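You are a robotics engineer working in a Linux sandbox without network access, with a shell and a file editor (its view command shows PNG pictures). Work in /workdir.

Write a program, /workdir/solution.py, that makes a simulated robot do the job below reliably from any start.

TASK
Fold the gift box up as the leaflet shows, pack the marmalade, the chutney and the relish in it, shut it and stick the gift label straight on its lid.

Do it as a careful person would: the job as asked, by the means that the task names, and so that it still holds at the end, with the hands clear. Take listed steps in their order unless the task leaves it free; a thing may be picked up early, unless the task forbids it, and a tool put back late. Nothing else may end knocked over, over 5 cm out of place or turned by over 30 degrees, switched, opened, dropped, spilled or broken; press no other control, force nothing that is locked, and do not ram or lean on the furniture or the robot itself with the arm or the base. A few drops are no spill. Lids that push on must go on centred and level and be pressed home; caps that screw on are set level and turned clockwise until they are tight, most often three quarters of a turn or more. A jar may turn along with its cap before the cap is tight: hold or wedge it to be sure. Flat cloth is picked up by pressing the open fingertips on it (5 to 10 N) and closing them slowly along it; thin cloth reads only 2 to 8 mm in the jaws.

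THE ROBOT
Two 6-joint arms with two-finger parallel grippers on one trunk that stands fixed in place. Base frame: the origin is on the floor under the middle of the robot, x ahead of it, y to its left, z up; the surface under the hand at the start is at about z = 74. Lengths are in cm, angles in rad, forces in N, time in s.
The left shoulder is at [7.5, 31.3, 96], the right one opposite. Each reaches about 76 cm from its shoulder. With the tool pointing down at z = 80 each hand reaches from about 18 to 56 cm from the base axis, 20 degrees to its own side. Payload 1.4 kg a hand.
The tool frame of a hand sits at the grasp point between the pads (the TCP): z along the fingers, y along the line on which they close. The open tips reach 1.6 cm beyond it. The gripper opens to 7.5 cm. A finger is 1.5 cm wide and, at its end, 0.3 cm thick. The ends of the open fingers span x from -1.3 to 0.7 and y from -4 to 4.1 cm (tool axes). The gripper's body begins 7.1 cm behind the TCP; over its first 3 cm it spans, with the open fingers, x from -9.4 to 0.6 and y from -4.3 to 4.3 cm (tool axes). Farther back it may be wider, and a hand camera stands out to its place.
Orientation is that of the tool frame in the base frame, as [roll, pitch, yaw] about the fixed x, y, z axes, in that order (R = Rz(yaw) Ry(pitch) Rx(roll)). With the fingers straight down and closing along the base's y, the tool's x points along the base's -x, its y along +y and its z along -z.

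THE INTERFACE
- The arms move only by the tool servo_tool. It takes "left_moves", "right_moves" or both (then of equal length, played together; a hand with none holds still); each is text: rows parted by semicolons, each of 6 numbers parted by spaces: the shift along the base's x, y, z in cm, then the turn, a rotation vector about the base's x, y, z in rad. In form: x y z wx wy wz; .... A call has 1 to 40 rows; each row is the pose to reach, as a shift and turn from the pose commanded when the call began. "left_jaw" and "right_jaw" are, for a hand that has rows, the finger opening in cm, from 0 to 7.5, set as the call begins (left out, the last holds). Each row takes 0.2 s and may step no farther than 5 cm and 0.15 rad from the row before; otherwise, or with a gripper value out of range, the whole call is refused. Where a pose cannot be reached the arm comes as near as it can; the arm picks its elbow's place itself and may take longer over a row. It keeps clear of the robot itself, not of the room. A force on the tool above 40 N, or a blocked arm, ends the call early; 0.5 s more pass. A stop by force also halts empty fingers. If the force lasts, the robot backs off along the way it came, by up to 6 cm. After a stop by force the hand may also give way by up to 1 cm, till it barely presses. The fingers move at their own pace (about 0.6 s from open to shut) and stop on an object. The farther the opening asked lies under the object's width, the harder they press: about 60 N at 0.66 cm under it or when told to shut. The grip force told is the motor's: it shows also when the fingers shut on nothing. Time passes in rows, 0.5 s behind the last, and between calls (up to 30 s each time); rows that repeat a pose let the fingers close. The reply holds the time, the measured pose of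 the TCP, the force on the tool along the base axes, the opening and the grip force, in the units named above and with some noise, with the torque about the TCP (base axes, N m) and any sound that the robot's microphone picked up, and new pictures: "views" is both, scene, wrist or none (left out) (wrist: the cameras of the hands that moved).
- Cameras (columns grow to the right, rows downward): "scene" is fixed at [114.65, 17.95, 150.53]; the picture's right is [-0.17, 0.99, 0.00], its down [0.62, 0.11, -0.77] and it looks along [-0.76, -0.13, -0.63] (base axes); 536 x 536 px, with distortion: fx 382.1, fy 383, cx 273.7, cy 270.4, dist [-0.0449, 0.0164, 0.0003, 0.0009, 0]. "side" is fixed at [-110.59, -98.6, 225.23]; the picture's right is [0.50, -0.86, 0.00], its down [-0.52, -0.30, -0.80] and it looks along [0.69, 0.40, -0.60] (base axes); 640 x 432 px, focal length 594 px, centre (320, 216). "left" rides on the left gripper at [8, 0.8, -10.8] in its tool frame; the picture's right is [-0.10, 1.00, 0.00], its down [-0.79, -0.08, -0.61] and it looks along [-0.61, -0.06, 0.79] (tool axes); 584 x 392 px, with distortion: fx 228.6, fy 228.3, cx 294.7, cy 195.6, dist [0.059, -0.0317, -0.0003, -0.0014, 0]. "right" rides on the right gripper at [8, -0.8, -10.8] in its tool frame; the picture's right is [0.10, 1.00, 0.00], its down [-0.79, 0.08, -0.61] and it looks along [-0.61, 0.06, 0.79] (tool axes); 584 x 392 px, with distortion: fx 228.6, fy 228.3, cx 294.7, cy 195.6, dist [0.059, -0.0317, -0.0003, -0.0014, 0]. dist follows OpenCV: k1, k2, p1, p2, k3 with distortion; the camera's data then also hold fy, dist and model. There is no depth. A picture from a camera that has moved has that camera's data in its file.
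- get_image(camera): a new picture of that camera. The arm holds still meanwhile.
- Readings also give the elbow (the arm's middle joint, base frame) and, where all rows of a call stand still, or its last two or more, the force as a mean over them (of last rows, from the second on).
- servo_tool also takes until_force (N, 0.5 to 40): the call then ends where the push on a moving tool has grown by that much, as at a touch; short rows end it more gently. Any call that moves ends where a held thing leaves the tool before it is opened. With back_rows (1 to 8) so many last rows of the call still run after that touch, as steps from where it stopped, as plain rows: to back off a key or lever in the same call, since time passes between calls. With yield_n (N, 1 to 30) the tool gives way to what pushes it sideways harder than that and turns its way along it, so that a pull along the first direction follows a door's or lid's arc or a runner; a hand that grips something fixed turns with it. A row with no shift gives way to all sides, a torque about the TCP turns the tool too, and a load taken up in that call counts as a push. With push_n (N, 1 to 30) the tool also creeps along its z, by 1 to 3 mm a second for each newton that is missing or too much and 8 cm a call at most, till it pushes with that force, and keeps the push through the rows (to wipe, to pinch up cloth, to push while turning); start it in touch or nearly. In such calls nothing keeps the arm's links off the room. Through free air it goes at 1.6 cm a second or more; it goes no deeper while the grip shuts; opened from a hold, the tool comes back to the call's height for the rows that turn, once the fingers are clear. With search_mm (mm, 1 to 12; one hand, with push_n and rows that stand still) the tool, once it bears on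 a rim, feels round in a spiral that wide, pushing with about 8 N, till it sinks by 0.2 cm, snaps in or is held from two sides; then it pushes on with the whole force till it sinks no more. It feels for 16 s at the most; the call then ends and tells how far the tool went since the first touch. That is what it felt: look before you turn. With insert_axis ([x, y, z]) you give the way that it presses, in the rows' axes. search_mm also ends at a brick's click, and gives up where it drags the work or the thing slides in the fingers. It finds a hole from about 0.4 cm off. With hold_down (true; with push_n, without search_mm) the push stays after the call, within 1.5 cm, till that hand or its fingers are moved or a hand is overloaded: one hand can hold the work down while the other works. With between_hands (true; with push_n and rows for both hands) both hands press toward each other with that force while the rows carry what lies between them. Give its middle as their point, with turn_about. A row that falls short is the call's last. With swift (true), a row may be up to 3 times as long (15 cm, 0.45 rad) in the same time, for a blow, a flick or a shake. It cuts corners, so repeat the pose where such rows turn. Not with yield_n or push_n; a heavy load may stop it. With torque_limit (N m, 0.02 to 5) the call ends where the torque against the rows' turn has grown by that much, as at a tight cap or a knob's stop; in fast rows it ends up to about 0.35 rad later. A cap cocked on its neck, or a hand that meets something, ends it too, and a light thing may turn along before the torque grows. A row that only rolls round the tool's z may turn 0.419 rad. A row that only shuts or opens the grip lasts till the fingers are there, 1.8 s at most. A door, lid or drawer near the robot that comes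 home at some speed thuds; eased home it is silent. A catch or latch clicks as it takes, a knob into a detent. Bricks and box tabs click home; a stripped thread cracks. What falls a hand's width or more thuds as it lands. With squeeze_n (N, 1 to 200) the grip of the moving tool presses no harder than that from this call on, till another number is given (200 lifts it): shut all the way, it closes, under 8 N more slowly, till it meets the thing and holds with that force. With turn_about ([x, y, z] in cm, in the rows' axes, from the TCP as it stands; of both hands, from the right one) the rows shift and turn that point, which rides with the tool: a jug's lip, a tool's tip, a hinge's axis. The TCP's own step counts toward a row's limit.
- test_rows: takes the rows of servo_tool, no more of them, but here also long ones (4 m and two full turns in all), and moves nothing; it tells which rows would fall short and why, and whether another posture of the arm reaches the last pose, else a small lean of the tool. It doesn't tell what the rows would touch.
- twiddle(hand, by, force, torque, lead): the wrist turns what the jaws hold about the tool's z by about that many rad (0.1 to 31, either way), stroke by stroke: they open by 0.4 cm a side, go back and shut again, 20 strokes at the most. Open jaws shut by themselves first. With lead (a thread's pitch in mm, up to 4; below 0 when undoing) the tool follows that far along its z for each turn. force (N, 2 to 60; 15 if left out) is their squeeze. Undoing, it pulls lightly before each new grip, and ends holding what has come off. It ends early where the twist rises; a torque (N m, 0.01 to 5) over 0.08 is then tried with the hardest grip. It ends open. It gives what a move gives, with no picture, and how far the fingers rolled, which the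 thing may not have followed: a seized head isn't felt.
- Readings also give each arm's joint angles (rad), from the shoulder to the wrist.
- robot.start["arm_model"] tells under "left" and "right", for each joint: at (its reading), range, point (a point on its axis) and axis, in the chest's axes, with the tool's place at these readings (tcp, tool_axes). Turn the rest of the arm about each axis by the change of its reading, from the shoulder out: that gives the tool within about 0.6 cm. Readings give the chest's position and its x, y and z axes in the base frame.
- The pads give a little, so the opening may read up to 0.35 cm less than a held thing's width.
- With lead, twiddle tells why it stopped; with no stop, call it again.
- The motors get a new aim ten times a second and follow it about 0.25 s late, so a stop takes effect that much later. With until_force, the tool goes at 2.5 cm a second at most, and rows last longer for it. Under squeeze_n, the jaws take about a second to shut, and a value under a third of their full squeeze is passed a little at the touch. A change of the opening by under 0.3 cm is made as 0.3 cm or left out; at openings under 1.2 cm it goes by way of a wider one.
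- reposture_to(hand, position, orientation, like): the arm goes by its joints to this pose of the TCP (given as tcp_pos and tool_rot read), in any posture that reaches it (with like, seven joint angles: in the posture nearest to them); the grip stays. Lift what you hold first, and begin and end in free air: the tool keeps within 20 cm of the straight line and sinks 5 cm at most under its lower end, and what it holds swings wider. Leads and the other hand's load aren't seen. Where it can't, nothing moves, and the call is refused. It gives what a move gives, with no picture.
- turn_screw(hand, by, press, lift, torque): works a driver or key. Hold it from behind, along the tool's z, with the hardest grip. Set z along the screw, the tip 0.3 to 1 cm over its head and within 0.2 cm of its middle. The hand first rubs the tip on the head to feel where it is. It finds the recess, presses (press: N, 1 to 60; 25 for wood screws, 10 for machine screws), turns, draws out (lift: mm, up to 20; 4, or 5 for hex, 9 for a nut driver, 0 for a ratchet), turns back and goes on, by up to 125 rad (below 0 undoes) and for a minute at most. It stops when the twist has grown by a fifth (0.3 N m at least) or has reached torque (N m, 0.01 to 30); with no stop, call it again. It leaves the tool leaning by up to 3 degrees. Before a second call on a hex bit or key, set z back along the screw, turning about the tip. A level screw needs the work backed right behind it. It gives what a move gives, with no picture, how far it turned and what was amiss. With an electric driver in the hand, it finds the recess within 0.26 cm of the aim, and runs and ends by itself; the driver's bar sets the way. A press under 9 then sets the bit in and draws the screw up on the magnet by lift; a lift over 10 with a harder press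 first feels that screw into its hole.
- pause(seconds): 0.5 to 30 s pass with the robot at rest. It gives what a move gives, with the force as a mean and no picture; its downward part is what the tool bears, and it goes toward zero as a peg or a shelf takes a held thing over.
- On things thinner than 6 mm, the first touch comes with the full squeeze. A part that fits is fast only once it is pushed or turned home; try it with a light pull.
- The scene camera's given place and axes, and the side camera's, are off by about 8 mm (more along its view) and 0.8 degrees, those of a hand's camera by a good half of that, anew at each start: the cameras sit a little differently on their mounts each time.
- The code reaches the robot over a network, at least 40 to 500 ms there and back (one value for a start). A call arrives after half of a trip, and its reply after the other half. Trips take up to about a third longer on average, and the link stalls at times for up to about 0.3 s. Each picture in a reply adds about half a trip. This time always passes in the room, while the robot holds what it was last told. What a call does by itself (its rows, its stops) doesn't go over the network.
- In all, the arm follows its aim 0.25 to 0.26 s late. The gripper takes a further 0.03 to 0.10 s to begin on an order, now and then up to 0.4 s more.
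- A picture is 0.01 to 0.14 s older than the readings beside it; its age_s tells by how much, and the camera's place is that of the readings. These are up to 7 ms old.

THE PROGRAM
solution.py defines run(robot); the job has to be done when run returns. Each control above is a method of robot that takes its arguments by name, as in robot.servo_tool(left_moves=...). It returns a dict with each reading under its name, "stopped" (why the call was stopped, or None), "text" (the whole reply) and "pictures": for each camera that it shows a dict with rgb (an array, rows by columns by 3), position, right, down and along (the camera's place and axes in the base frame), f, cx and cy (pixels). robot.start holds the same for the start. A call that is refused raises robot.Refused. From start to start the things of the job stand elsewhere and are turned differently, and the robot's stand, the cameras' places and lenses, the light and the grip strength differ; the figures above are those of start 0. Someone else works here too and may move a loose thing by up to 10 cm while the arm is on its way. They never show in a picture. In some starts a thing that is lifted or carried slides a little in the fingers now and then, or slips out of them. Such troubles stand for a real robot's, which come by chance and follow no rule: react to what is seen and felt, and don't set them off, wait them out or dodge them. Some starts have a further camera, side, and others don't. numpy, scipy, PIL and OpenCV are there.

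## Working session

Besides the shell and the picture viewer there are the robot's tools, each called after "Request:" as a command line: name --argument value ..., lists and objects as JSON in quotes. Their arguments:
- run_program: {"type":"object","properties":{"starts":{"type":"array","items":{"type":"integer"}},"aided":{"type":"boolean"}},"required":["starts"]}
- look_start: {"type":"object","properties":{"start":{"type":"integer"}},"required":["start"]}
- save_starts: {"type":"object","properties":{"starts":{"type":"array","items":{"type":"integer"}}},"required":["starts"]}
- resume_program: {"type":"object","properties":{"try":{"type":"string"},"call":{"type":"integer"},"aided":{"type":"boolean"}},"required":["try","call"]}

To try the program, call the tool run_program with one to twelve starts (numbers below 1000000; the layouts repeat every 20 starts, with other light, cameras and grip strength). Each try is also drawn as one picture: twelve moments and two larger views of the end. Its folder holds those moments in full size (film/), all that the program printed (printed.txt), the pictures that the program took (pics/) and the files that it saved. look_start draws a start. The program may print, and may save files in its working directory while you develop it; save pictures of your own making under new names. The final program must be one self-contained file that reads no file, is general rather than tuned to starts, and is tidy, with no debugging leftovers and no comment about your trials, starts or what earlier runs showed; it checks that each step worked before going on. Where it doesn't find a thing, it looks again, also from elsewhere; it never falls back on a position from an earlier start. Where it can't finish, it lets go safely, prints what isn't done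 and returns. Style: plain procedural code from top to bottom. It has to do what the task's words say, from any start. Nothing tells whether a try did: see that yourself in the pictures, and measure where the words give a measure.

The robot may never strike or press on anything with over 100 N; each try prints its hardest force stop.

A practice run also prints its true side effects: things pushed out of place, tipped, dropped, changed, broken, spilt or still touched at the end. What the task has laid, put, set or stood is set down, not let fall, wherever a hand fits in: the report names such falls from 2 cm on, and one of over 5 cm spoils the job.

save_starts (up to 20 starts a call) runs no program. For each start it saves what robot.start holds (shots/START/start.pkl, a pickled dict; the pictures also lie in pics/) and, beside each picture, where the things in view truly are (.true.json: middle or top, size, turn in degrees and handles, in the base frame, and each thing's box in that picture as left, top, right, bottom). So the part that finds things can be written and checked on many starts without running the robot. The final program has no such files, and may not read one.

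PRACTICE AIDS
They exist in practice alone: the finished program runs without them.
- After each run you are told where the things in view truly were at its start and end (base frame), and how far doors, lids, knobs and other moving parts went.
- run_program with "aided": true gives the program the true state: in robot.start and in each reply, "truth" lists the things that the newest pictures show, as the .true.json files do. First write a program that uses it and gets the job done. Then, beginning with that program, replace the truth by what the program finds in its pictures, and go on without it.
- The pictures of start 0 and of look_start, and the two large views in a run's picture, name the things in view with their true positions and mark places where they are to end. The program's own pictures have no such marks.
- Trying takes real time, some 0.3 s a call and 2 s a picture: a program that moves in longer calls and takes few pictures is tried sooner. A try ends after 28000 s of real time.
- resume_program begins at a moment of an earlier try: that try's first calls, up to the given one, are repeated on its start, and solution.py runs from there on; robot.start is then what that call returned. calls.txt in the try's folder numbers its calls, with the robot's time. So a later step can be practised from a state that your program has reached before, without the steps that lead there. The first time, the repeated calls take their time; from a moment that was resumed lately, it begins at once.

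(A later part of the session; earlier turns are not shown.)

```bash
cd /workdir && cat src/a_kin.py src/b_box.py
```

```text
"""Folds the gift box, packs the three jars, shuts the lid and sticks the label on it."""
import re
from collections import namedtuple
from functools import partial
from itertools import groupby

import cv2
import numpy as np
from scipy.optimize import least_squares
from scipy.spatial.transform import Rotation

DEG = np.pi / 180
TABLE = 74.0
SIDE = {'left': 1, 'right': -1}
EX, EY, EZ = np.eye(3)
ZERO = np.zeros(3)
S = {}  # what is known of the robot and of the things on the table


class Trouble(Exception):
    """A step could not be done."""


# ---------------------------------------------------------------- poses

def unit(v):
    return np.asarray(v, float) / np.linalg.norm(v, axis=-1, keepdims=True)


def wrap(angle):
    return (angle + np.pi) % (2 * np.pi) - np.pi


def turn(axis, angle):
    """Rotation matrix, or a stack of them, about a unit axis."""
    angle = np.asarray(angle, float)[..., None, None]
    K = np.array([[0, -axis[2], axis[1]], [axis[2], 0, -axis[0]], [-axis[1], axis[0], 0]])
    return np.eye(3) + np.sin(angle) * K + (1 - np.cos(angle)) * (K @ K)


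def rotvec(v):
    return cv2.Rodrigues(np.asarray(v, float))[0]


def logrot(R):
    return Rotation.from_matrix(R).as_rotvec()


def pose(R, p):
    T = np.zeros(np.broadcast_shapes(np.shape(R)[:-2], np.shape(p)[:-1]) + (4, 4))
    T[..., :3, :3], T[..., :3, 3], T[..., 3, 3] = R, p, 1
    return T


def shift(p):
    return pose(np.eye(3), p)


def on_table(x, y, yaw):
    return pose(turn(EZ, yaw), [x, y, TABLE])


def heading(T):
    return np.arctan2(T[1, 0], T[0, 0])


def inv(T):
    return pose(T[:3, :3].T, -T[:3, :3].T @ T[:3, 3])


def apply(T, points):
    points = np.asarray(points, float)
    return points @ np.swapaxes(T[..., :3, :3], -1, -2) + (T[..., None, :3, 3] if points.ndim > 1 else T[..., :3, 3])


def nudge(T, x):
    return T @ pose(rotvec(x[3:]), x[:3])


def placed(R, p, point):
    """The pose with axes R that has its own point at p."""
    return pose(R, p - R @ np.asarray(point, float))


# ---------------------------------------------------------------- the arms' kinematics

DOWN = np.diag([-1., 1., -1.])
TIP = np.array([0, 0, 1.6])
Q_LOW = np.array([-2.583, -1.536, 0.035, -1.536, 0.035, -2.059])
Q_HIGH = np.array([3.019, 2.059, 3.054, 1.536, 3.107, 2.059])
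AXES = {hand: [-s * EZ, EY, EY, EY, s * EZ, -s * EX] for hand, s in SIDE.items()}
MASSES = [(1, 1.24, [0, 0, 13.2]), (2, 0.85, [12.2, 0, 5.4]), (3, 0.46, [5.8, 0, 3]), (4, 0.35, [3.5, 0, 0]), (5, 0.75, [9, 0, 0])]
STIFFNESS = np.array([8000., 8000, 8000, 1000, 1000, 1000])  # N cm per rad


def links(hand, q):
    """Frames of the six joints and of the tool."""
    places = [[6, 30 * SIDE[hand], 96], [2, 0, 0], [0, 0, 26.4], [24.5, 0, 6], [7.4, 0, 0], [0, 0, 0]]
    frames = [np.eye(4)]
    for j, zero in enumerate([0, 0, np.pi / 2, 0, np.pi / 2, 0]):
        frames.append(frames[-1] @ pose(turn(AXES[hand][j], q[..., j] - zero), places[j]))
    return frames[1:] + [frames[-1] @ pose(turn(EY, np.pi / 2), [16.63, 0, -4.4])]


def fk(hand, q):
    return links(hand, q)[-1]


def ik(hand, T):
    """Joint angles for tool poses, and the least margin to a limit (below 0: out of reach)."""
    s = SIDE[hand]
    x, y, z = np.moveaxis(apply(T, [-4.4, 0, -16.63]) - [6, 30 * s, 96], -1, 0)
    yaw = np.arctan2(y, x)
    R = turn(EZ, -yaw) @ T[..., :3, :3] @ turn(EY, -np.pi / 2)
    pitch = wrap(np.arctan2(-R[..., 2, 0], R[..., 0, 0]) - np.pi / 2) + np.pi / 2
    aside = np.arcsin(np.clip(R[..., 1, 0], -1, 1))
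    R = turn(EZ, -aside) @ turn(EY, -pitch) @ R
    roll = np.arctan2(R[..., 2, 1], R[..., 1, 1])
    out, up = np.hypot(x, y) - 2 - 7.4 * np.cos(pitch), z + 7.4 * np.sin(pitch)
    upper, fore, span = 26.4, np.hypot(24.5, 6), np.hypot(out, up)
    bend = np.arccos(np.clip((span ** 2 - upper ** 2 - fore ** 2) / (2 * upper * fore), -1, 1))
    shoulder = np.arctan2(out, up) - np.arctan2(fore * np.sin(bend), upper + fore * np.cos(bend))
    elbow = bend + np.arctan2(6, 24.5)
    q = np.stack([-s * yaw, shoulder, elbow, pitch - shoulder - elbow + np.pi / 2, np.pi / 2 + s * aside, -s * roll], -1)
    return q, np.minimum(np.minimum(q - Q_LOW, Q_HIGH - q).min(-1), (upper + fore - span) / 10)


def give(hand, q, force, point):
    """How far the joints give when a point of the tool pushes with a force."""
    frames = links(hand, q)
    at = (frames[6][..., :3, :3] @ np.asarray(point)[..., None])[..., 0] + frames[6][..., :3, 3]
    torques = [(np.cross(at - T[..., :3, 3], force) * (T[..., :3, :3] @ axis)).sum(-1) for T, axis in zip(frames, AXES[hand])]
    return np.stack(torques, -1) / STIFFNESS


def gravity(hand, q):
    """Torques of the arm's own weight, in N m."""
    frames, torques = links(hand, q), np.zeros(6)
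    for k, mass, middle in MASSES:
        for j in range(1, k + 1):
            axis, arm = frames[j][:3, :3] @ AXES[hand][j], apply(frames[k], middle) - frames[j][:3, 3]
            torques[j] += 0.0981 * mass * (arm[0] * axis[1] - arm[1] * axis[0])
    return torques


# ---------------------------------------------------------------- the blank
# The box's frame: x from the front wall to the back wall, y to the left, z up from the table.

CARD = 0.28
Panel = namedtuple('Panel', 'parent hinge out corners')  # as it lies flat: a point of its crease, the way from there, its outline


def whole(half):
    return half + [(x, -y) for x, y in half[::-1] if y]


def cut_blank():
    panels = {'base': (None, (0, 0), EX, whole([(-5.65, 9.82), (5.65, 9.82)])),
              'front': ('base', (-5.65, 0), -EX, whole([(-12.1, 9.49), (-5.65, 9.49)])),
              'back': ('base', (5.65, 0), EX, whole([(5.65, 9.49), (12.13, 9.49)])),
              'lid': ('back', (12.13, 0), EX, whole([(12.13, 8.72), (23.13, 8.72)])),
              'tuck': ('lid', (23.13, 0), EX, whole([(23.13, 8.25), (26.9, 8.25), (27.9, 7.98), (28.63, 7.25), (28.9, 6.25)]))}
    ear = [(6.1, 9.49), (6.1, 14.25), (6.5, 14.67), (10.27, 14.67), (11.78, 12.1), (11.9, 9.49)]
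    wing = [(12.4, 8.72), (12.85, 10.45), (13.9, 11.93), (15.4, 13.15), (17.1, 14.25), (20.42, 14.25), (22.4, 8.72)]
    for side, s in SIDE.items():
        for name, parent, x, corners in [('front ear', 'front', -5.65, [(-x, y) for x, y in ear[::-1]]), ('back ear', 'back', 5.65, ear), ('wing', 'lid', 12.13, wing),
                                         ('outer', 'base', 0, [(-5.77, 9.82), (-5.77, 16.33), (5.77, 16.33), (5.77, 9.82)]),
                                         ('top', side + ' outer', 0, [(-5.39, 16.33), (-5.39, 17), (5.39, 17), (5.39, 16.33)]),
                                         ('inner', side + ' top', 0, [(-5.39, 17), (-5.09, 23.2), (5.09, 23.2), (5.39, 17)])]:
            panels[side + ' ' + name] = (parent, (x, s * corners[0][1]), s * EY, [(x, s * y) for x, y in corners[::s]])
    return {name: Panel(parent, np.r_[hinge, CARD / 2], out, np.array(corners)) for name, (parent, hinge, out, corners) in panels.items()}


PANELS = cut_blank()


def panel_frames(changes=None):
    """For each panel, the pose that takes it from the flat blank to where it is; changes may give other folds (degrees) and another 'box' pose."""
    folds = {**S['folds'], 'box': S['box'], **(changes or {})}
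    frames = {None: folds['box']}
    for name, panel in PANELS.items():
        frames[name] = frames[panel.parent] @ placed(turn([panel.out[1], -panel.out[0], 0], folds[name] * DEG), panel.hinge, panel.hinge)
    del frames[None]
    return frames


def crease(name, changes=None):
    """Frame on a panel's crease: x along the unfolded panel, y along the crease, z to the side that it folds to."""
    panel = PANELS[name]
    return panel_frames(changes)[panel.parent] @ pose(np.array([panel.out, np.cross(EZ, panel.out), EZ]).T, panel.hinge)


def lying(least=0.97):
    """The panels that are about level."""
    return tuple(name for name, frame in panel_frames().items() if abs(frame[2, 2]) > least)


def folded(degrees):
    return turn(-EY, np.asarray(degrees) * DEG)


def edge_normals(corners):
    along = unit(np.roll(corners, -1, 0) - corners)
    return np.c_[-along[:, 1], along[:, 0]]


def outside(corners, points):
    """About how far points lie outside a convex, clockwise outline."""
    normals = edge_normals(corners)
    return (points[..., :2] @ normals.T - (corners * normals).sum(1)).max(-1)


def panel_length(name):
    return ((PANELS[name].corners - PANELS[name].hinge[:2]) @ PANELS[name].out[:2]).max()


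def rest_after(name, degrees):
    """Where a panel springs back to from an angle."""
    return max(S['folds'][name], 0.61 * (degrees - 18))


def resistance(name, degrees, farthest=0):
    """The torque, in N cm, with which a crease resists being held at an angle."""
    panel, rest = PANELS[name], rest_after(name, farthest)
    width = np.ptp(panel.corners @ panel.out[1::-1])
    return width * np.interp(degrees, [20, 150], [1, 0.65]) * np.clip((degrees - rest) / (14 + 0.8 * max(rest, 0)), -1, 1)


def note_fold(name, degrees):
    S['folds'][name] = rest_after(name, degrees)


# ---------------------------------------------------------------- room to move

def balls(xs, ys, zs, radius, margin):
    return [(x, y, z, radius, margin) for x in xs for y in ys for z in zs]


FINGER = np.array(balls([-.3, .3], [.15], [1.35], .3, .2) + balls([-1.1, -.4, .2], [.2], [.5], .4, .25) + balls([-2, -1, .1], [.35], [-.6], .5, .3)
                  + balls([-3.1, -1.6, -.1], [.5], [-1.9], .7, .4) + balls([-4.4, -2.4, -.4], [.85], [-3.3], 1, .5)
                  + balls([-6.6, -4.6, -2.6, -.7], [1.25], [-4.9], 1.3, .6) + balls([-8.2, -5.7, -3.2, -.9], [1.4], [-6.4], 1.6, .7))
PALM = np.array(balls([-8, -5.6, -3.2, -.9], [-2.9, 0, 2.9], [-7.4], 1.7, .7) + balls([-4.4], [0], [-10.5, -13.5, -16.6], 3.3, .9)
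                + balls([0, 2, 4, 6], [0], [-12.4], 1.2, .9) + balls([8.6], [0], [-11.8], 2.1, .9))
WRIST = np.array([(3.7, 0, 1, 3.6, 1.2), (3.2, 0, 6.5, 3.8, 1.2), (7.4, 0, 6.5, 4.1, 1.2)])
FOREARM = np.array([(0, 0, 0, 6.5, 1.2), (4.5, 0, 5, 5.2, 1.2), (24.5, 0, 6, 4.5, 1.2)] + balls([8, 12, 16, 20], [0], [6], 3.8, 1.2))
RADII, MARGINS = np.concatenate([FINGER, FINGER, PALM, WRIST, FOREARM])[:, 3:].T
ON_FINGER = np.arange(len(RADII)) < 2 * len(FINGER)
ON_CAMERA = 2 * len(FINGER) + len(PALM) - 1
BULKY = (RADII > 0.9) | (RADII < 0.35)
Block = namedtuple('Block', 'pose low high')
TRUNK = [Block(np.eye(4), [-8, -43, 80], [17, 43, 86]), Block(np.eye(4), [-5, -5, 80], [5, 5, 200])]

# A tool pose, the jaws' opening, the push and the tool's point that gives it, the folds that differ there and the panels that the fingers may touch.
Step = namedtuple('Step', 'pose jaw force point folds touch', defaults=(0, ZERO, TIP, None, ()))


def other(hand):
    return 'left' if hand == 'right' else 'right'


def body(hand, q, jaw):
    """Middles of the balls that cover the arm from its elbow on."""
    frames = links(hand, q)
    finger = FINGER[:, :3] + np.multiply.outer(jaw, EY / 2)[..., None, :]
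    parts = [(6, finger), (6, finger * [1, -1, 1]), (6, PALM[:, :3]), (3, WRIST[:, :3]), (2, FOREARM[:, :3])]
    return np.concatenate([apply(frames[k], points) for k, points in parts], -2)


def block_distance(block, points):
    points = apply(inv(block.pose), points)
    beyond = np.maximum(block.low - points, points - block.high)
    return np.linalg.norm(np.maximum(beyond, 0), axis=-1) + np.minimum(beyond.max(-1), 0)


def panel_distance(name, frame, points):
    points = apply(inv(frame), points)
    return np.hypot(np.maximum(outside(PANELS[name].corners, points), 0), points[..., 2] - CARD / 2) - CARD / 2


def arms_gap(middles, others):
    a, b = middles[..., BULKY, :], others[BULKY]
    squares = (a ** 2).sum(-1)[..., None] + (b ** 2).sum(-1) - 2 * a @ b.T
    return (np.sqrt(np.abs(squares)) - RADII[BULKY, None] - RADII[BULKY]).min((-1, -2))


def bodies(hand, step):
    """The arm's balls as they truly are and as they are commanded, and the least margin to a joint's limit."""
    q, margin = ik(hand, step.pose)
    middles = aimed = body(hand, q, step.jaw)
    if np.any(step.force):
        q = q + give(hand, q, step.force, step.point)
        aimed = body(hand, q, step.jaw)
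    q = q - S[hand]['offset']
    return middles, aimed, np.minimum(margin, np.minimum(q - Q_LOW, Q_HIGH - q).min(-1))


def arms_slack(these, those):
    return np.minimum(arms_gap(these[0], those[0]) - 1.5, arms_gap(these[1], those[1]) - 2.5)


def slack(hand, step, alone=False):
    """Room to spare, in cm, for a step or a stack of like steps; below 0 the arm is too near to something or to a limit."""
    middles, aimed, margin = bodies(hand, step)
    gaps = middles[..., 2] - TABLE + np.where(ON_FINGER, 0.6, 0)
    for block in S['blocks'].values():
        gaps = np.minimum(gaps, block_distance(block, middles))
    for name, frame in panel_frames(step.folds).items():
        gaps = np.minimum(gaps, panel_distance(name, frame, middles) + (name in step.touch) * ON_FINGER * 9)
    own = np.linalg.norm(aimed[..., ON_CAMERA, None, :] - aimed[..., -len(FOREARM):, :], axis=-1) - RADII[ON_CAMERA] - FOREARM[:, 3]
    return np.min([(gaps - RADII - MARGINS).min(-1), 20 * (margin - 0.05), own.min(-1) - 0.5]
                  + [(block_distance(block, points) - RADII).min(-1) - 0.8 for block in TRUNK for points in (middles, aimed)]
                  + ([] if alone else [arms_slack((middles, aimed), S[other(hand)]['body'])]), 0)


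def slack_of_reachable(hand, step, wanted=True, alone=False):
    spare = np.full(len(step.pose), -9.0)
    able = wanted & (ik(hand, step.pose)[1] > 0.04)
    if able.any():
        parts = [np.asarray(part)[able] if np.ndim(part) > plain else part for part, plain in zip(step, (2, 0, 1, 1))]
        spare[able] = slack(hand, Step(*parts, *step[4:]), alone)
    return spare


def tightness(spare):
    return np.exp(-2 * np.maximum(spare, -8))


def rate(hand, plans):
    """The room that each of several plans with like steps has at each step, the other arm left aside."""
    spare = [np.zeros(len(plans))]
    for steps in zip(*plans):
        stack = Step(*(np.array(part) for part in list(zip(*steps))[:4]), *steps[0][4:])
        spare.append(slack_of_reachable(hand, stack, spare[-1] > -2, True))
    return np.array(spare[1:])


def joint_distance(a, b):
    return np.linalg.norm((a - b) * [40, 40, 35, 25, 20, 10], axis=-1)


def joint_line(a, b, spacing):
    return np.linspace(a, b, int(joint_distance(a, b) / spacing) + 2)[1:]


def find_way(hand, start, goal, jaw):
    """Joint angles to pass through on a free way: two random trees are grown till they meet, and the corners are cut."""
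    def spare(q):
        return slack(hand, Step(fk(hand, q), jaw))
    ends = [(q, spare(q) - 0.15) for q in (start, goal)]

    def free(a, b):
        q = joint_line(a, b, 1.0)
        return (spare(q) >= np.min([np.minimum(room + 0.06 * joint_distance(q, end), 1.0) for end, room in ends], 0)).all()
    if free(start, goal):
        return [goal]
    chance = np.random.default_rng(0)
    trees = [[[start]], [[goal]]]
    for count in range(3000):
        tree, far_tree = trees[count % 2], trees[1 - count % 2]
        branch = tree[chance.integers(len(tree))]
        size = chance.choice([2, 5, 10])
        T = fk(hand, branch[-1])
        q, margin = ik(hand, pose(rotvec(chance.normal(0, 0.03 * size, 3)) @ T[:3, :3], T[:3, 3] + size * (chance.normal(0, 0.7, 3) + 0.6 * EZ)))
        if margin < 0.1 or not free(branch[-1], q):
            continue
        tree.append(branch + [q])
        for far in sorted(far_tree, key=lambda far: joint_distance(far[-1], q))[:3]:
            if free(q, far[-1]):
                way = (tree[-1] + far[::-1])[::-1 if count % 2 else 1]
                short, at = [], 0
                while at < len(way) - 1:
                    at = next(k for k in range(len(way) - 1, at, -1) if k == at + 1 or free(way[at], way[k]))
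                    short.append(way[at])
                return short
    raise Trouble('the %s hand finds no free way' % hand)
```

```bash
cd /workdir && cat src/c_ctl.py src/d_cam.py
```

```text
# ---------------------------------------------------------------- moving the soft arms

FLEX = np.array([0, 0.09, 0.06, 0.45, 0.3, 0]) * DEG  # bend that the motors don't read, per N m
DRAG = np.array([0.35, 1.15, 1.05, 0.85, 0.95, 0.87]) * DEG  # how far friction keeps each joint behind its aim


def motor_angles(hand):
    return np.delete(np.array(S['reply'][hand + '_joint angles']), 2)


def unread(hand, q):
    return S[hand]['offset'] + S[hand]['flex'] * gravity(hand, q)


def true_angles(hand):
    q = motor_angles(hand)
    return q + unread(hand, q)


def where(hand):
    return fk(hand, true_angles(hand))


def opening(hand):
    return S['reply'][hand + '_finger_gap']


def set_goal(hand, step):
    S[hand].update(goal=step, body=bodies(hand, step))


def anchor(hand):
    """Gives the arm its present pose as an absolute aim, so that later rows start from a known pose."""
    q = np.clip(motor_angles(hand), Q_LOW + 0.02, Q_HIGH - 0.02)
    T = fk(hand, q)
    S['reply'] = S['robot'].reposture_to(hand=hand, position=T[:3, 3].tolist(), like=np.insert(q, 2, 0).tolist(),
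                                         orientation=Rotation.from_matrix(T[:3, :3]).as_euler('xyz').tolist())
    S[hand].update(aim=T, want=q, way=np.zeros(6))
    set_goal(hand, Step(where(hand), S[hand]['goal'].jaw))


def between(A, B, t):
    return placed(rotvec(t * logrot(B[:3, :3] @ A[:3, :3].T)) @ A[:3, :3], (1 - t) * apply(A, TIP) + t * apply(B, TIP), TIP)


def apart(A, B):
    return max(np.linalg.norm(apply(A, p) - apply(B, p)) for p in (TIP, ZERO)), np.linalg.norm(logrot(B[:3, :3] @ A[:3, :3].T))


def aim_for(hand, T, force, point):
    """The pose to command so that the tool truly comes to T against the joints' friction and pushes with force."""
    arm = S[hand]
    q = ik(hand, T)[0]
    q = q - unread(hand, q) + give(hand, q, force, point)
    arm.update(way=np.clip(arm['way'] + (q - arm['want']) / (0.15 * DEG), -1, 1), want=q)
    drag = arm['drag'] * [1, 0.28 + 0.1 * abs(gravity(hand, q)[1]), 1, 1, 1, 1]
    return fk(hand, np.clip(q + arm['way'] * drag + arm['bias'], Q_LOW + 0.005, Q_HIGH - 0.005))


def rows_to(aims):
    """The aims of each hand, with as many aims between them as the limits on a row ask for."""
    rows = {hand: [S[hand]['aim']] for hand in aims}
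    for together in zip(*aims.values()):
        count = max(int(max(length / 4.6, angle / 0.145)) + 1 for length, angle in (apart(rows[hand][-1], T) for hand, T in zip(aims, together)))
        for hand, T in zip(aims, together):
            rows[hand] += [between(rows[hand][-1], T, (k + 1) / count) for k in range(count)]
    return {hand: poses[1:] for hand, poses in rows.items()}


def send(aims, **options):
    """Plays lists of aims, one list for each hand. Card that only brushes past both fingers can stop a call, which is then taken up again."""
    while all(aims.values()):
        rows = rows_to(aims)
        for hand in rows:
            start, part = S[hand]['aim'], rows[hand][:40]
            options[hand + '_moves'] = '; '.join(' '.join('%.5f' % v for v in np.r_[T[:3, 3] - start[:3, 3], logrot(T[:3, :3] @ start[:3, :3].T)]) for T in part)
            S[hand]['aim'] = part[-1]
        reply = S['reply'] = S['robot'].servo_tool(**options)
        stop, done = reply['stopped'], 40
        if any(float(cm) + 8 * float(rad) > 1.5 for cm, rad in re.findall(r'short by ([\d.]+) cm and ([\d.]+) rad', reply['text'])):
            stop = 'out of reach'
        if stop:
            rows = {hand: rows.get(hand, [S[hand]['aim']] * max(map(len, rows.values()))) for hand in SIDE}
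            goals = {hand: S[hand]['goal'] for hand in SIDE}
            for hand in SIDE:
                anchor(hand)
            let_go = re.search(r'row (\d+) \((\w+) hand\): the held thing left', stop)
            if not let_go or S[let_go[2]]['laden']:
                raise Trouble('a move ended early: ' + stop)
            done = int(let_go[1]) - 1
            for hand in SIDE:
                set_goal(hand, goals[hand])
        aims = {hand: poses[done:] for hand, poses in rows.items()}


def move(ways, pace=1.0, spin=0.08, rest=1, **options):
    """Takes hands through lists of steps, at pace cm and spin rad a row; the jaws go to the last step's opening at once. A hand that holds the box pushes back."""
    for hand, steps in list(ways.items()):
        holder = S[other(hand)]
        if holder['holding'] and not holder['goal'].jaw and any(np.any(step.force) for step in steps + [S[hand]['goal']]):
            ways.setdefault(other(hand), [holder['goal']._replace(force=np.r_[-step.force[:2], holder['goal'].force[2]]) for step in steps])
    aims = {hand: [] for hand in ways}
    for hand in ways:
        S[hand]['want'] = motor_angles(hand)
        if ways[hand][-1].jaw != S[hand]['goal'].jaw:
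            options[hand + '_jaw'] = float(np.clip(ways[hand][-1].jaw, 0, 7.5))
    for together in zip(*ways.values()):
        legs = [(hand, S[hand]['goal'], step) for hand, step in zip(ways, together)]
        count = max(int(max(*np.divide(apart(a.pose, b.pose), [pace, spin]), np.linalg.norm(b.force - a.force) / 3) - 1e-6) + 1 for _, a, b in legs)
        for hand, a, b in legs:
            aims[hand] += [aim_for(hand, between(a.pose, b.pose, t), a.force + t * (b.force - a.force), b.point) for t in np.arange(1, count + 1) / count]
            set_goal(hand, b)
    send({hand: rows + rows[-1:] * rest for hand, rows in aims.items()}, **options)


def play(hand, steps, **options):
    """Takes a hand through steps, with a call for each opening of the jaws."""
    for _, part in groupby(steps, lambda step: step.jaw):
        move({hand: list(part)}, **options)


def set_jaw(hand, jaw, rows=3, **options):
    """Moves the fingers alone."""
    set_goal(hand, S[hand]['goal']._replace(jaw=jaw))
    send({hand: [S[hand]['aim']] * rows}, **{hand + '_jaw': float(np.clip(jaw, 0, 7.5))}, **options)


def travel(hand, T, jaw=0):
    """Goes through free air to a pose, and adapts the model of the joints' friction to where the move has ended."""
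    arm = S[hand]
    if arm['holding']:
        arm['holding'] = False
        move({hand: [Step(shift(height * EZ) @ arm['goal'].pose, arm['goal'].jaw) for height in (0, 3)]}, rest=0)
    anchor(hand)
    if jaw < arm['goal'].jaw:
        set_jaw(hand, jaw, squeeze_n=200)
    way = [ik(hand, arm['goal'].pose)[0]]
    way += find_way(hand, way[0], ik(hand, T)[0], arm['goal'].jaw)
    angles = np.concatenate([np.r_[joint_line(a, b, 3.5), [b]] for a, b in zip(way, way[1:])])
    move({hand: [Step(fk(hand, q), arm['goal'].jaw) for q in angles]}, pace=3.5, spin=0.14, rest=0)
    miss = np.clip(arm['want'] - motor_angles(hand), -0.8 * DEG, 0.8 * DEG) * (arm['way'] * (way[-1] - way[-2]) > 2 * DEG)
    arm['drag'] = np.clip(arm['drag'] + 0.15 * miss * arm['way'], 0.5 * DRAG, 1.7 * DRAG)
    arm['bias'] = np.clip(arm['bias'] + 0.15 * miss, -0.5 * DEG, 0.5 * DEG)
    if np.linalg.norm(lag(hand)) > 0.6: probe(hand, 'travel')
    if jaw > arm['goal'].jaw:
        set_jaw(hand, jaw, squeeze_n=200)


def park(hand):
    travel(hand, pose(DOWN, [30, 38 * SIDE[hand], 98]))


def lag(hand):
    goal = S[hand]['goal']
    return apply(goal.pose, goal.point) - apply(where(hand), goal.point)


def follow(hand, steps, **options):
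    """Takes a hand through steps one by one, pushing the harder the more it has fallen behind."""
    extra = ZERO
    for step in steps:
        move({hand: [step._replace(force=step.force + extra)]}, rest=0, **options)
        extra = 0.9 * extra + 1.6 * lag(hand)
        extra = extra / max(1, np.linalg.norm(extra) / 6)

# ---------------------------------------------------------------- cameras

View = namedtuple('View', 'rgb pose lens dist name')


def camera_pose(picture):
    return pose(np.array([picture['right'], picture['down'], picture['along']]).T, picture['position'])


def view_of(name, picture):
    """A picture with the best known pose of its camera."""
    lens = np.array([[picture['f'], 0, picture['cx']], [0, picture.get('fy', picture['f']), picture['cy']], [0, 0, 1]])
    T = where(name) @ S[name]['mount'] if name in SIDE else S['cameras'][name]
    return View(np.asarray(picture['rgb']), T, lens, np.array(picture.get('dist', np.zeros(5)), float), name)


def look(name):
    S['reply'] = S['robot'].get_image(camera=name)
    return view_of(name, S['reply']['pictures'][name])


def project(view, points):
    x, y, z = np.moveaxis(apply(inv(view.pose), points), -1, 0)
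    x, y = x / np.maximum(z, 0.01), y / np.maximum(z, 0.01)
    k1, k2, p1, p2, k3 = view.dist
    r2 = np.minimum(x * x + y * y, 2.6)
    scale = 1 + k1 * r2 + k2 * r2 ** 2 + k3 * r2 ** 3
    bent = np.stack([x * scale + 2 * p1 * x * y + p2 * (r2 + 2 * x * x), y * scale + p1 * (r2 + 2 * y * y) + 2 * p2 * x * y], -1)
    return np.where((x * x + y * y < 9)[..., None], bent * np.diag(view.lens)[:2] + view.lens[:2, 2], -999)


def rays(view, pixels):
    straight = cv2.undistortPoints(np.reshape(pixels, (-1, 1, 2)).astype(float), view.lens, view.dist)[:, 0]
    return np.c_[straight, np.ones(len(straight))] @ view.pose[:3, :3].T


def on_level(view, pixels, z):
    way = rays(view, pixels)
    return view.pose[:3, 3] + way * (z - view.pose[2, 3]) / way[:, 2:]


def in_picture(view, pixels, border=3):
    return ((pixels > border) & (pixels < np.array(view.rgb.shape[1::-1]) - border)).all(-1)


def sample(image, pixels):
    """An image's values at an array of places, rows by columns by 2."""
    return cv2.remap(image, (pixels - 0.5).astype(np.float32), None, cv2.INTER_LINEAR, borderMode=cv2.BORDER_REPLICATE)
```

```bash
cd /workdir && cat src/g_fold.py
```

```text
# ---------------------------------------------------------------- ways to fold

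def attitudes():
    """Tool axes spread evenly from pointing down to pointing level."""
    k = np.arange(170) + 0.5
    tilt, toward = np.arccos(1 - k / 170), k * np.pi * (3 - 5 ** 0.5)
    return (turn(EZ, toward[:, None]) @ turn(EY, tilt[:, None]) @ turn(EZ, np.arange(0, 360, 15) * DEG - toward[:, None]) @ DOWN).reshape(-1, 3, 3)


ATTITUDES = attitudes()
NAIL = np.array([0, 0, 1.35])
ON_BASE = [(x, y) for x in (-3.5, 0, 3.5) for y in (1, 4.5, 8)]
ON_FLAP = [(x, y) for x in (-4.5, -2, 1, 4) for y in (13, 15.5)]


def presses(hand, spots, scenes, force):
    """Poses in which the shut fingers press on spots of the lying card and are clear of everything in all scenes, and their room."""
    axes = ATTITUDES[ATTITUDES[:, 2, 2] < -0.72][::2]
    spots, axes = np.repeat([[x, y, CARD + 0.3] for x, y in spots], len(axes), 0), np.tile(axes, (len(spots), 1, 1))
    spare = np.full(len(axes), 9.0)
    for changes in [{}] + scenes:
        step = Step(placed(axes, apply(changes.get('box', S['box']), spots), NAIL), 0, -force * EZ, TIP, changes, tuple(set(lying()) - set(changes)))
        spare = np.minimum(spare, slack_of_reachable(hand, step, spare > -0.3, True))
    if spare.max() < -0.3:
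        raise Trouble('the %s hand has no room to hold the box' % hand)
    return Step(placed(axes, apply(S['box'], spots), NAIL)[spare > -0.3], 0, -force * EZ), spare[spare > -0.3]


def make_way(hand, steps):
    """Parks a hand if it stands in the way of the other hand's steps."""
    if min(arms_slack(bodies(other(hand), step), S[hand]['body']) for step in steps) < 1.5:
        park(hand)


def best_plans(hand, plans, costs, purpose):
    spare = rate(hand, plans)
    costs = tightness(spare).max(0) + tightness(spare).mean(0) + costs
    chosen(hand, plans, spare, costs, purpose)
    if spare.min(0).max() < -0.4:
        raise Trouble('the %s hand has no room to %s' % (hand, purpose))
    return [(plans[k], costs[k]) for k in np.argsort(costs)[:20] if spare[:, k].min() >= -0.4]


def hold_for(hand, rated, spots):
    """Picks the plan for a hand and the place of the other hand that go together best, and holds the box down there."""
    holder, scenes = other(hand), [step.folds for step in rated[0][0] if step.folds]
    holds, spare = presses(holder, [(x, y * SIDE[holder]) for x, y in spots], scenes[::-1], 18)
    balls = bodies(holder, holds)
    stays = (np.abs(holds.pose - S[holder]['goal'].pose) < [0.05, 0.05, 0.05, 0.5]).all((1, 2)) & S[holder]['holding']
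    room = np.array([np.min([arms_slack(balls, bodies(hand, step)) for step in steps[::2] + steps[-1:]], 0) for steps, _ in rated])
    spin = np.array([np.max([abs(np.cross(apply(step.pose, step.point) - apply(holds.pose, TIP), step.force)[:, 2]) for step in steps], 0) for steps, _ in rated])
    costs = 0.03 * spin + 0.04 * np.linalg.norm(apply(holds.pose, TIP) - S['box'][:3, 3], axis=1) + tightness(spare) + 3 * tightness(room / 5) + 0.7 * holds.pose[:, 2, 2] - stays + 99 * (room < 0) + [[cost] for _, cost in rated]
    plan, hold = np.unravel_index(costs.argmin(), costs.shape)
    say('hold', holder, min(spare[hold], room[plan, hold]), Step(holds.pose[hold]), rated[plan][0][1])
    if room[plan, hold] < 0:
        raise Trouble('the hands have no room side by side')
    if not stays[hold]:
        T = holds.pose[hold]
        if not S[hand]['laden']:
            make_way(hand, [Step(shift(height * EZ) @ T) for height in (0, 3)])
        travel(holder, shift(2 * EZ) @ T)
        move({holder: [Step(T), Step(T, force=holds.force)]}, pace=0.5)
        S[holder]['holding'] = True
    return rated[plan][0]


def slide_box(target, force=7):
    """Slides the blank over the table under the fingertips of both hands."""
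    start = S['box']
    scenes = [{'box': between(start, target, t)} for t in np.linspace(0.2, 1, 5)]
    ways = {}
    for hand, s in SIDE.items():
        spots = [(x, s * y) for x in (-3.5, 0, 3.5) for y in (12, 15)] + [(9, s * 12)] * (S['folds']['back'] < 3)
        holds, spare = presses(hand, spots, scenes, force)
        inmost = (s * apply(inv(start), bodies(hand, holds)[1])[..., 1] - RADII)[:, :-len(FOREARM)].min(1)
        T = holds.pose[np.argmin(tightness(spare) + tightness(inmost / 4) + 0.7 * holds.pose[:, 2, 2])]
        make_way(other(hand), [Step(T)])
        travel(hand, shift(2 * EZ) @ T)
        places = [apply(box @ inv(start) @ T, NAIL) for box in [start] + [scene['box'] for scene in scenes]]
        rub = [0.38 * force * (b - a) / (np.linalg.norm(b - a) + 0.05) for a, b in zip(places, places[1:])]
        ways[hand] = [Step(T), Step(T, force=-force * EZ)] + [Step(placed(T[:3, :3], p, NAIL), force=f - force * EZ) for p, f in zip(places, rub[:1] + rub)]
    move(ways, pace=0.6)
    for _ in range(2):
        move({hand: [S[hand]['goal']._replace(force=S[hand]['goal'].force + lag(hand) * [1.3, 1.3, 0])] for hand in SIDE})
    S['box'] = target
    move({hand: [Step(way[-1].pose), Step(shift(2.5 * EZ) @ way[-1].pose)] for hand, way in ways.items()}, rest=0)


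def across(frame, tilt, lean, flip):
    """Tool axes that close across a crease: tilted in the sense of the fold, and leaning along the crease."""
    return frame[:3, :3] @ folded(tilt) @ turn(EX, lean * DEG) @ turn(EZ, flip * np.pi / 2) @ DOWN


def pad_end(lean, flip, half):
    """The lowest point of a pad; half is its distance from the jaws' middle toward the panel's free edge."""
    return np.array([0.6 * np.sign(lean * flip), -flip * half, 1.6])


def pinch_up(hand, name, places, tilt=30):
    """Starts a fold in a panel that lies on the table: one fingertip stands behind the crease, the other takes the edge, and the hand tips over."""
    frame, rest, length = crease(name), S['folds'][name] * DEG, panel_length(name)
    span = length * np.cos(rest)
    jaw = min(7.5, span + 1.4)
    touch = lying(0.8)

    def plan(place, lean, flip):
        heel, foot = pad_end(lean, flip, -jaw / 2), apply(frame, [-0.27 - 0.4 * (jaw - span), place, 0.26])

        def step(tilt, height, force, point):
            return Step(placed(across(frame, tilt - 2, lean, flip), foot + height * EZ, heel), jaw, -force * EZ, point, None, touch)
        both = heel * [1, 0.4, 1]
        return [step(0, 2 + length * np.sin(rest), 0, both), step(0, 0.05, 0, both), step(0, 0, 18, both), step(tilt / 2, 0, 18, heel), step(tilt, 0, 18, heel),
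                step(tilt, 0.6, 0, heel), step(tilt / 2, 4, 0, heel)]
    choices = [(place, lean, flip) for place in places for lean in range(-30, 31, 6) for flip in (1, -1)]
    steps = best_plans(hand, [plan(*choice) for choice in choices], [0.01 * abs(lean) for _, lean, _ in choices], 'pinch the ' + name)[0][0]
    make_way(other(hand), steps)
    travel(hand, steps[0].pose, jaw)
    move({hand: steps[1:3]}, pace=0.4)
    set_jaw(hand, span - 0.9, 1, squeeze_n=12)
    heel = steps[3].point * [1, opening(hand) / jaw, 1]
    foot = np.minimum(apply(where(hand), heel), [np.inf, np.inf, TABLE + 0.4])
    move({hand: [step._replace(pose=placed(step.pose[:3, :3], foot, heel), jaw=span - 0.9, point=heel) for step in steps[3:5]]}, spin=0.07, rest=0)
    print('  gaps %.2f %.2f foot %.2f' % (2 * abs(heel[1]), opening(hand), apply(inv(frame), foot)[0]))
    set_jaw(hand, 7.5, squeeze_n=200)
    move({hand: [step._replace(jaw=7.5) for step in steps[5:]]}, pace=1.5, rest=0)
    note_fold(name, S['folds'][name] + tilt)


def scoop(name, stance, jaw, tilt, angle, push=1, out=0, up=0):
    """The step in which the outer finger of the open hand bears on a panel's edge or, once the panel leans away, on its back."""
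    place, lean, flip = stance
    frame, length = crease(name), panel_length(name)
    depth = np.interp(angle, [55, 85, 120], [np.clip(length * np.sin(S['folds'][name] * DEG) - 0.45, 0.3, 1.8), 2.4, 1.8])
    tip = folded(angle) @ [length, place, -CARD / 2] - depth * folded(max(angle, 90 + tilt)) @ EX + folded(tilt) @ [out, 0, up]
    force = push * frame[:3, :3] @ folded(angle) @ [-np.interp(angle - tilt, [25, 65], [2.5, 0]), 0, resistance(name, angle) / np.hypot(*tip[::2])]
    point = pad_end(lean, flip, jaw / 2)
    return Step(placed(across(frame, tilt, lean, flip), apply(frame, tip), point), jaw, force, point, {name: angle}, lying() + (name,))


def scoop_to(name, stance, jaw, first, last, end):
    rest = S['folds'][name]
    return ([scoop(name, stance, jaw, first, rest, 0, out, up) for out, up in [(0.9, 2.5), (0.9, 0), (0.1, 0)]]
            + [scoop(name, stance, jaw, np.interp(angle, [60, 90], [first, last]), angle) for angle in np.linspace(rest, end, int((end - rest) / 14) + 2)])


def stances(places, most=33):
    return [(place, lean, flip) for place in places for lean in np.linspace(-most, most, 7) for flip in (1, -1)]


def sweep_over(hand, name, places, end):
    """Folds a panel whose edge is off the table far over, and lets it come back gently."""
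    rest = rest_after(name, end)

    def plan(stance, first, last):
        back = [scoop(name, stance, 3.5, last, rest + part * (end - rest), part) for part in (0.75, 0.5, 0.25)]
        return scoop_to(name, stance, 3.5, first, last, end) + back + [scoop(name, stance, 3.5, last, rest, 0, 1, up) for up in (0, 5)]
    choices = [(stance, first, last) for stance in stances(places) for first, last in [(-8, 0), (-14, -14)]]
    steps = hold_for(hand, best_plans(hand, [plan(*choice) for choice in choices], [0.004 * abs(stance[1]) for stance, _, _ in choices], 'fold the ' + name), ON_BASE)
    travel(hand, steps[0].pose, 3.5)
    low = [step for step in steps[1:-5] if step.folds[name] < max(65, S['folds'][name] + 1)]
    move({hand: low}, pace=0.4)
    follow(hand, steps[1 + len(low):-5] + steps[-6:-5], pace=0.5); peek(hand, name)
    move({hand: steps[-5:]}, rest=0)
    note_fold(name, end)


def take_up(hand, name, places, carry, spots=None):
    """Raises a panel whose edge is off the table till the fingers can grip it, and carries it through a list of folds."""
    upright = panel_frames({name: 90})[name]

    def plan(stance, first):
        grip = scoop(name, stance, 4.5, 0, 90, 0, 2.1)

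        def carried(folds, jaw=0, back=0):
            T = panel_frames(folds)[name] @ inv(upright) @ grip.pose @ shift([0, 0, -back])
            return Step(T, jaw, carrying_force(folds, name, T[:3, 3]) * (jaw == 0), ZERO, folds, grip.touch)
        return (scoop_to(name, stance, 4.5, first, 0, 90) + [scoop(name, stance, 1.5, 0, 90)] + [carried(folds) for folds in [{name: 90}] + carry]
                + [carried(carry[-1], 3.5), carried(carry[-1], 3.5, 3.5)])
    choices = [(stance, first) for stance in stances(places) for first in (-15, -8, -1)]
    rated = best_plans(hand, [plan(*choice) for choice in choices], [0.004 * abs(stance[1]) + 0.01 * abs(first + 10) for stance, first in choices], 'raise the ' + name)
    split = -len(carry) - 2
    steps = hold_for(hand, [(steps[:split] if spots else steps, cost) for steps, cost in rated], ON_BASE)
    steps = next(whole for whole, _ in rated if whole[0] is steps[0])
    travel(hand, steps[0].pose, steps[0].jaw)
    play(hand, steps[1:split], pace=0.4)
    set_jaw(hand, 0, 1); print('  grip', opening(hand))
    S[hand]['laden'] = True
    if spots:
        hold_for(hand, [(steps[split - 1:], 0)], spots)
    move({hand: steps[split:-2]})
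    S[hand]['laden'] = False
    set_jaw(hand, 3.5, 1)
    move({hand: steps[-2:]}, rest=0)


def carrying_force(folds, held, point):
    """The push at a point of the held panel that keeps the first of the folds against its crease, with a little pull away from the crease."""
    name = next(iter(folds))
    frame, torque = crease(name, folds), resistance(name, folds[name])
    if name != held:
        point, torque = crease(held, folds)[:3, 3], torque - resistance(held, folds[held], 90)
    arm = apply(inv(frame), point) * [1, 0, 1]
    return frame[:3, :3] @ (np.cross(-EY, arm) * torque / (arm @ arm) + unit(arm))


def attitude_chain(spares):
    """The cheapest smooth chain of attitudes through stations; each of spares gives the room at its station for the attitudes wanted."""
    turns = np.zeros((len(ATTITUDES), 1))
    chains, costs, least = np.zeros((1, 0), int), np.zeros(1), np.full(1, 9.0)
    for spare_at in spares:
        spare = spare_at(turns.min(1) < 0.5)
        total = costs + np.where(turns < 0.5, 2 * turns ** 2, 1e9)
        kept = np.argsort(total.min(1) + tightness(spare))[:np.clip((spare > -1).sum(), 1, 300)]
        before = total.argmin(1)[kept]
        chains, costs, least = np.c_[chains[before], kept], total[kept, before] + tightness(spare[kept]), np.minimum(least[before], spare[kept])
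        turns = np.arccos(np.clip((ATTITUDES.reshape(-1, 9) @ ATTITUDES[kept].reshape(-1, 9).T - 1) / 2, -1, 1))
    best = np.argmin(costs + len(spares) * tightness(least))
    return least[best], ATTITUDES[chains[best]]


def push_over(hand, name, end, point):
    """Folds an upright panel with a fingertip, which bears on its back at a point given on the flat blank."""
    rest, back = S['folds'][name], rest_after(name, end)
    angles = np.linspace(rest, end, int((end - rest) / 18) + 2)
    radius = (point - PANELS[name].hinge[:2]) @ PANELS[name].out[:2]
    touched = min(PANELS, key=lambda panel: outside(PANELS[panel].corners, np.array(point)))

    def step(finger, R, angle, torque=0, gap=0):
        T = panel_frames({name: angle})[touched]
        reach = 0.3 + np.abs(T[:3, 2] @ R)[..., :2] @ [0.3, 0.15 * (finger == 0)]
        nail = NAIL + 2.65 * finger * EY
        at = apply(T, [*point, 0]) - np.multiply.outer(reach + gap, T[:3, 2])
        return Step(placed(R, at, nail), 5 * abs(finger), torque / radius * T[:3, 2], nail, {name: angle}, () if gap else (touched,))

    def room(finger, angle, gap, wanted):
        spare = slack_of_reachable(hand, step(finger, ATTITUDES, angle, gap=gap), wanted, True)
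        return np.minimum(np.minimum(spare, 4 * spare), slack_of_reachable(hand, step(finger, ATTITUDES, angle), spare > -0.25, True))
    plans = []
    for finger in (0, 1, -1):
        plans.append(attitude_chain([partial(room, finger, angle, np.interp(angle, [50, 110], [1.5, 0.8])) for angle in angles]) + (finger,))
        if plans[-1][0] > 0.25:
            break
    spare, chain, finger = max(plans, key=lambda plan: plan[0])
    steps = [step(finger, R, angle, resistance(name, angle)) for R, angle in zip(chain, angles)]
    say('push %d' % finger, hand, spare, steps[0], steps[len(steps) // 2], steps[-1])
    if spare < -0.4:
        raise Trouble('the %s hand has no room to fold the %s' % (hand, name))
    hold_for(hand, [(steps, 0)], ON_BASE + [(0, 13)])
    travel(hand, *step(finger, chain[0], rest, gap=1.5)[:2])
    move({hand: steps}, pace=0.7, spin=0.1, rest=2)
    peek(hand, name)
    way = [(R, angle) for R, angle in zip(chain, angles) if angle > back - 18][::-1]
    move({hand: [step(finger, R, angle, max(resistance(name, angle, end), 0)) for R, angle in way] + [step(finger, *way[-1], gap=0.8)]}, pace=1.2, spin=0.14, rest=0)
    note_fold(name, end)



def ear_hold(hand):
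    """Steps that set a fingertip on the top edge of each ear of the hand's side and draw the two together, which pulls the front and back walls upright."""
    ears = (hand + ' front ear', hand + ' back ear')

    def plan(lean, flip, tilt):
        def step(part, force, height=0):
            folds = {name: S['folds'][name] + min(rate * part, 1) * (end - S['folds'][name]) for names, end, rate in [(('front', 'back'), 92, 1), (ears, 90, 2)] for name in names}
            frames = panel_frames(folds)
            a, b = (apply(frames[ear], [x * (10.96 - 0.3 * part), (13.5 + 0.5 * part) * SIDE[hand], CARD / 2]) for ear, x in zip(ears, (-1, 1)))
            x = unit(a - b)
            y = unit(np.cross(EZ, x))
            R = across(pose(np.array([x, y, np.cross(x, y)]).T, a), -tilt * part ** 2, lean, flip)
            return Step(placed(R, (a + b) / 2 + height * EZ, TIP), min(np.linalg.norm(a - b) - 0.3, 7.5), -force * EZ, TIP, folds, ears)
        return [step(0, 0, 2.5), step(0, 0), step(0, 9)] + [step(part, 8) for part in np.linspace(0, 1, 15)[1:]] + [step(1, 14)]
    choices = [(lean, flip, tilt) for lean in range(-30, 31, 10) for flip in (1, -1) for tilt in (0, 6, 12, 18)]
    return best_plans(hand, [plan(*choice) for choice in choices], [0.01 * abs(lean) + 0.01 * tilt for lean, _, tilt in choices], 'hold the walls up')[0][0]


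def roll_over(hand):
    """Takes the half-raised side between the open fingers from outside, pushes it upright, turns its inner wall down and squeezes that home."""
    outer, top, inner = (hand + part for part in (' outer', ' top', ' inner'))
    frame, holder = crease(outer), other(hand)
    touch = (outer, top, inner, hand + ' front ear', hand + ' back ear')
    clear = apply(inv(frame) @ panel_frames()[inner], np.c_[PANELS[inner].corners, [0] * 4])[:, 0].max() + 5.2

    def plan(place, lean, flip):
        def step(out, height, tilt, jaw, wall=0, rolled=0, push=0):
            point = np.array([0, -flip * max(jaw, 0.95) / 2, 1.6])
            folds = {outer: wall, top: rolled / 2, inner: rolled / 2, **dict.fromkeys(['front', 'back'] * (wall == 90), 90)} if wall else None
            return Step(placed(across(frame, tilt, lean, flip), apply(frame, [out, place, height]), point), jaw, -push * frame[:3, 0], point, folds, touch if wall else ())
        return [step(clear, 4.6, -45, 5.5), step(4, 4.5, -45, 5.5, 60, 80, 1.5), step(1.3, 4.5, -45, 5.5, 78, 70, 2), step(0.2, 4.5, -35, 5.5, 90, 80, 2), step(0.14, 4.4, -22, 5.5, 90, 95, 1.5),
                step(0.14, 4.3, -8, 5.5, 90, 110, 1.5), step(0.14, 3.6, -4, 4, 90, 130, 2), step(0.14, 3.1, 0, 2.5, 90, 155, 2), step(0.14, 3, 0, 0, 90, 180, 2),
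                step(1.2, 3, 0, 5, 90, 180), step(1.2, 9, 0, 5, 90, 180)]
    choices = stances([-2, -1, 0, 1, 2], 39)
    rated = best_plans(hand, [plan(*choice) for choice in choices], [0.004 * abs(lean) + 0.03 * abs(place) for place, lean, _ in choices], 'roll its side over')
    if S['folds'][holder + ' top'] > 45:
        steps, drawing = hold_for(hand, rated, ON_BASE), []
    else:
        steps, drawing = rated[0][0], ear_hold(holder)
        make_way(hand, drawing)
        travel(holder, drawing[0].pose, drawing[0].jaw)
        move({holder: drawing[1:3]}, pace=0.4)
    travel(hand, steps[0].pose, steps[0].jaw)
    move({hand: steps[1:3]}, pace=0.6); probe(hand); peek(hand, outer, inner)
    play(holder, drawing[3:], pace=0.4, squeeze_n=4); probe(holder); peek(hand, outer, inner)
    for k in range(3, len(steps)):
        move({hand: [steps[k]]}, pace=0.6)
        if k > 4: probe(hand); peek(hand, outer, top, inner)
    S['folds'].update(steps[-1].folds)
```

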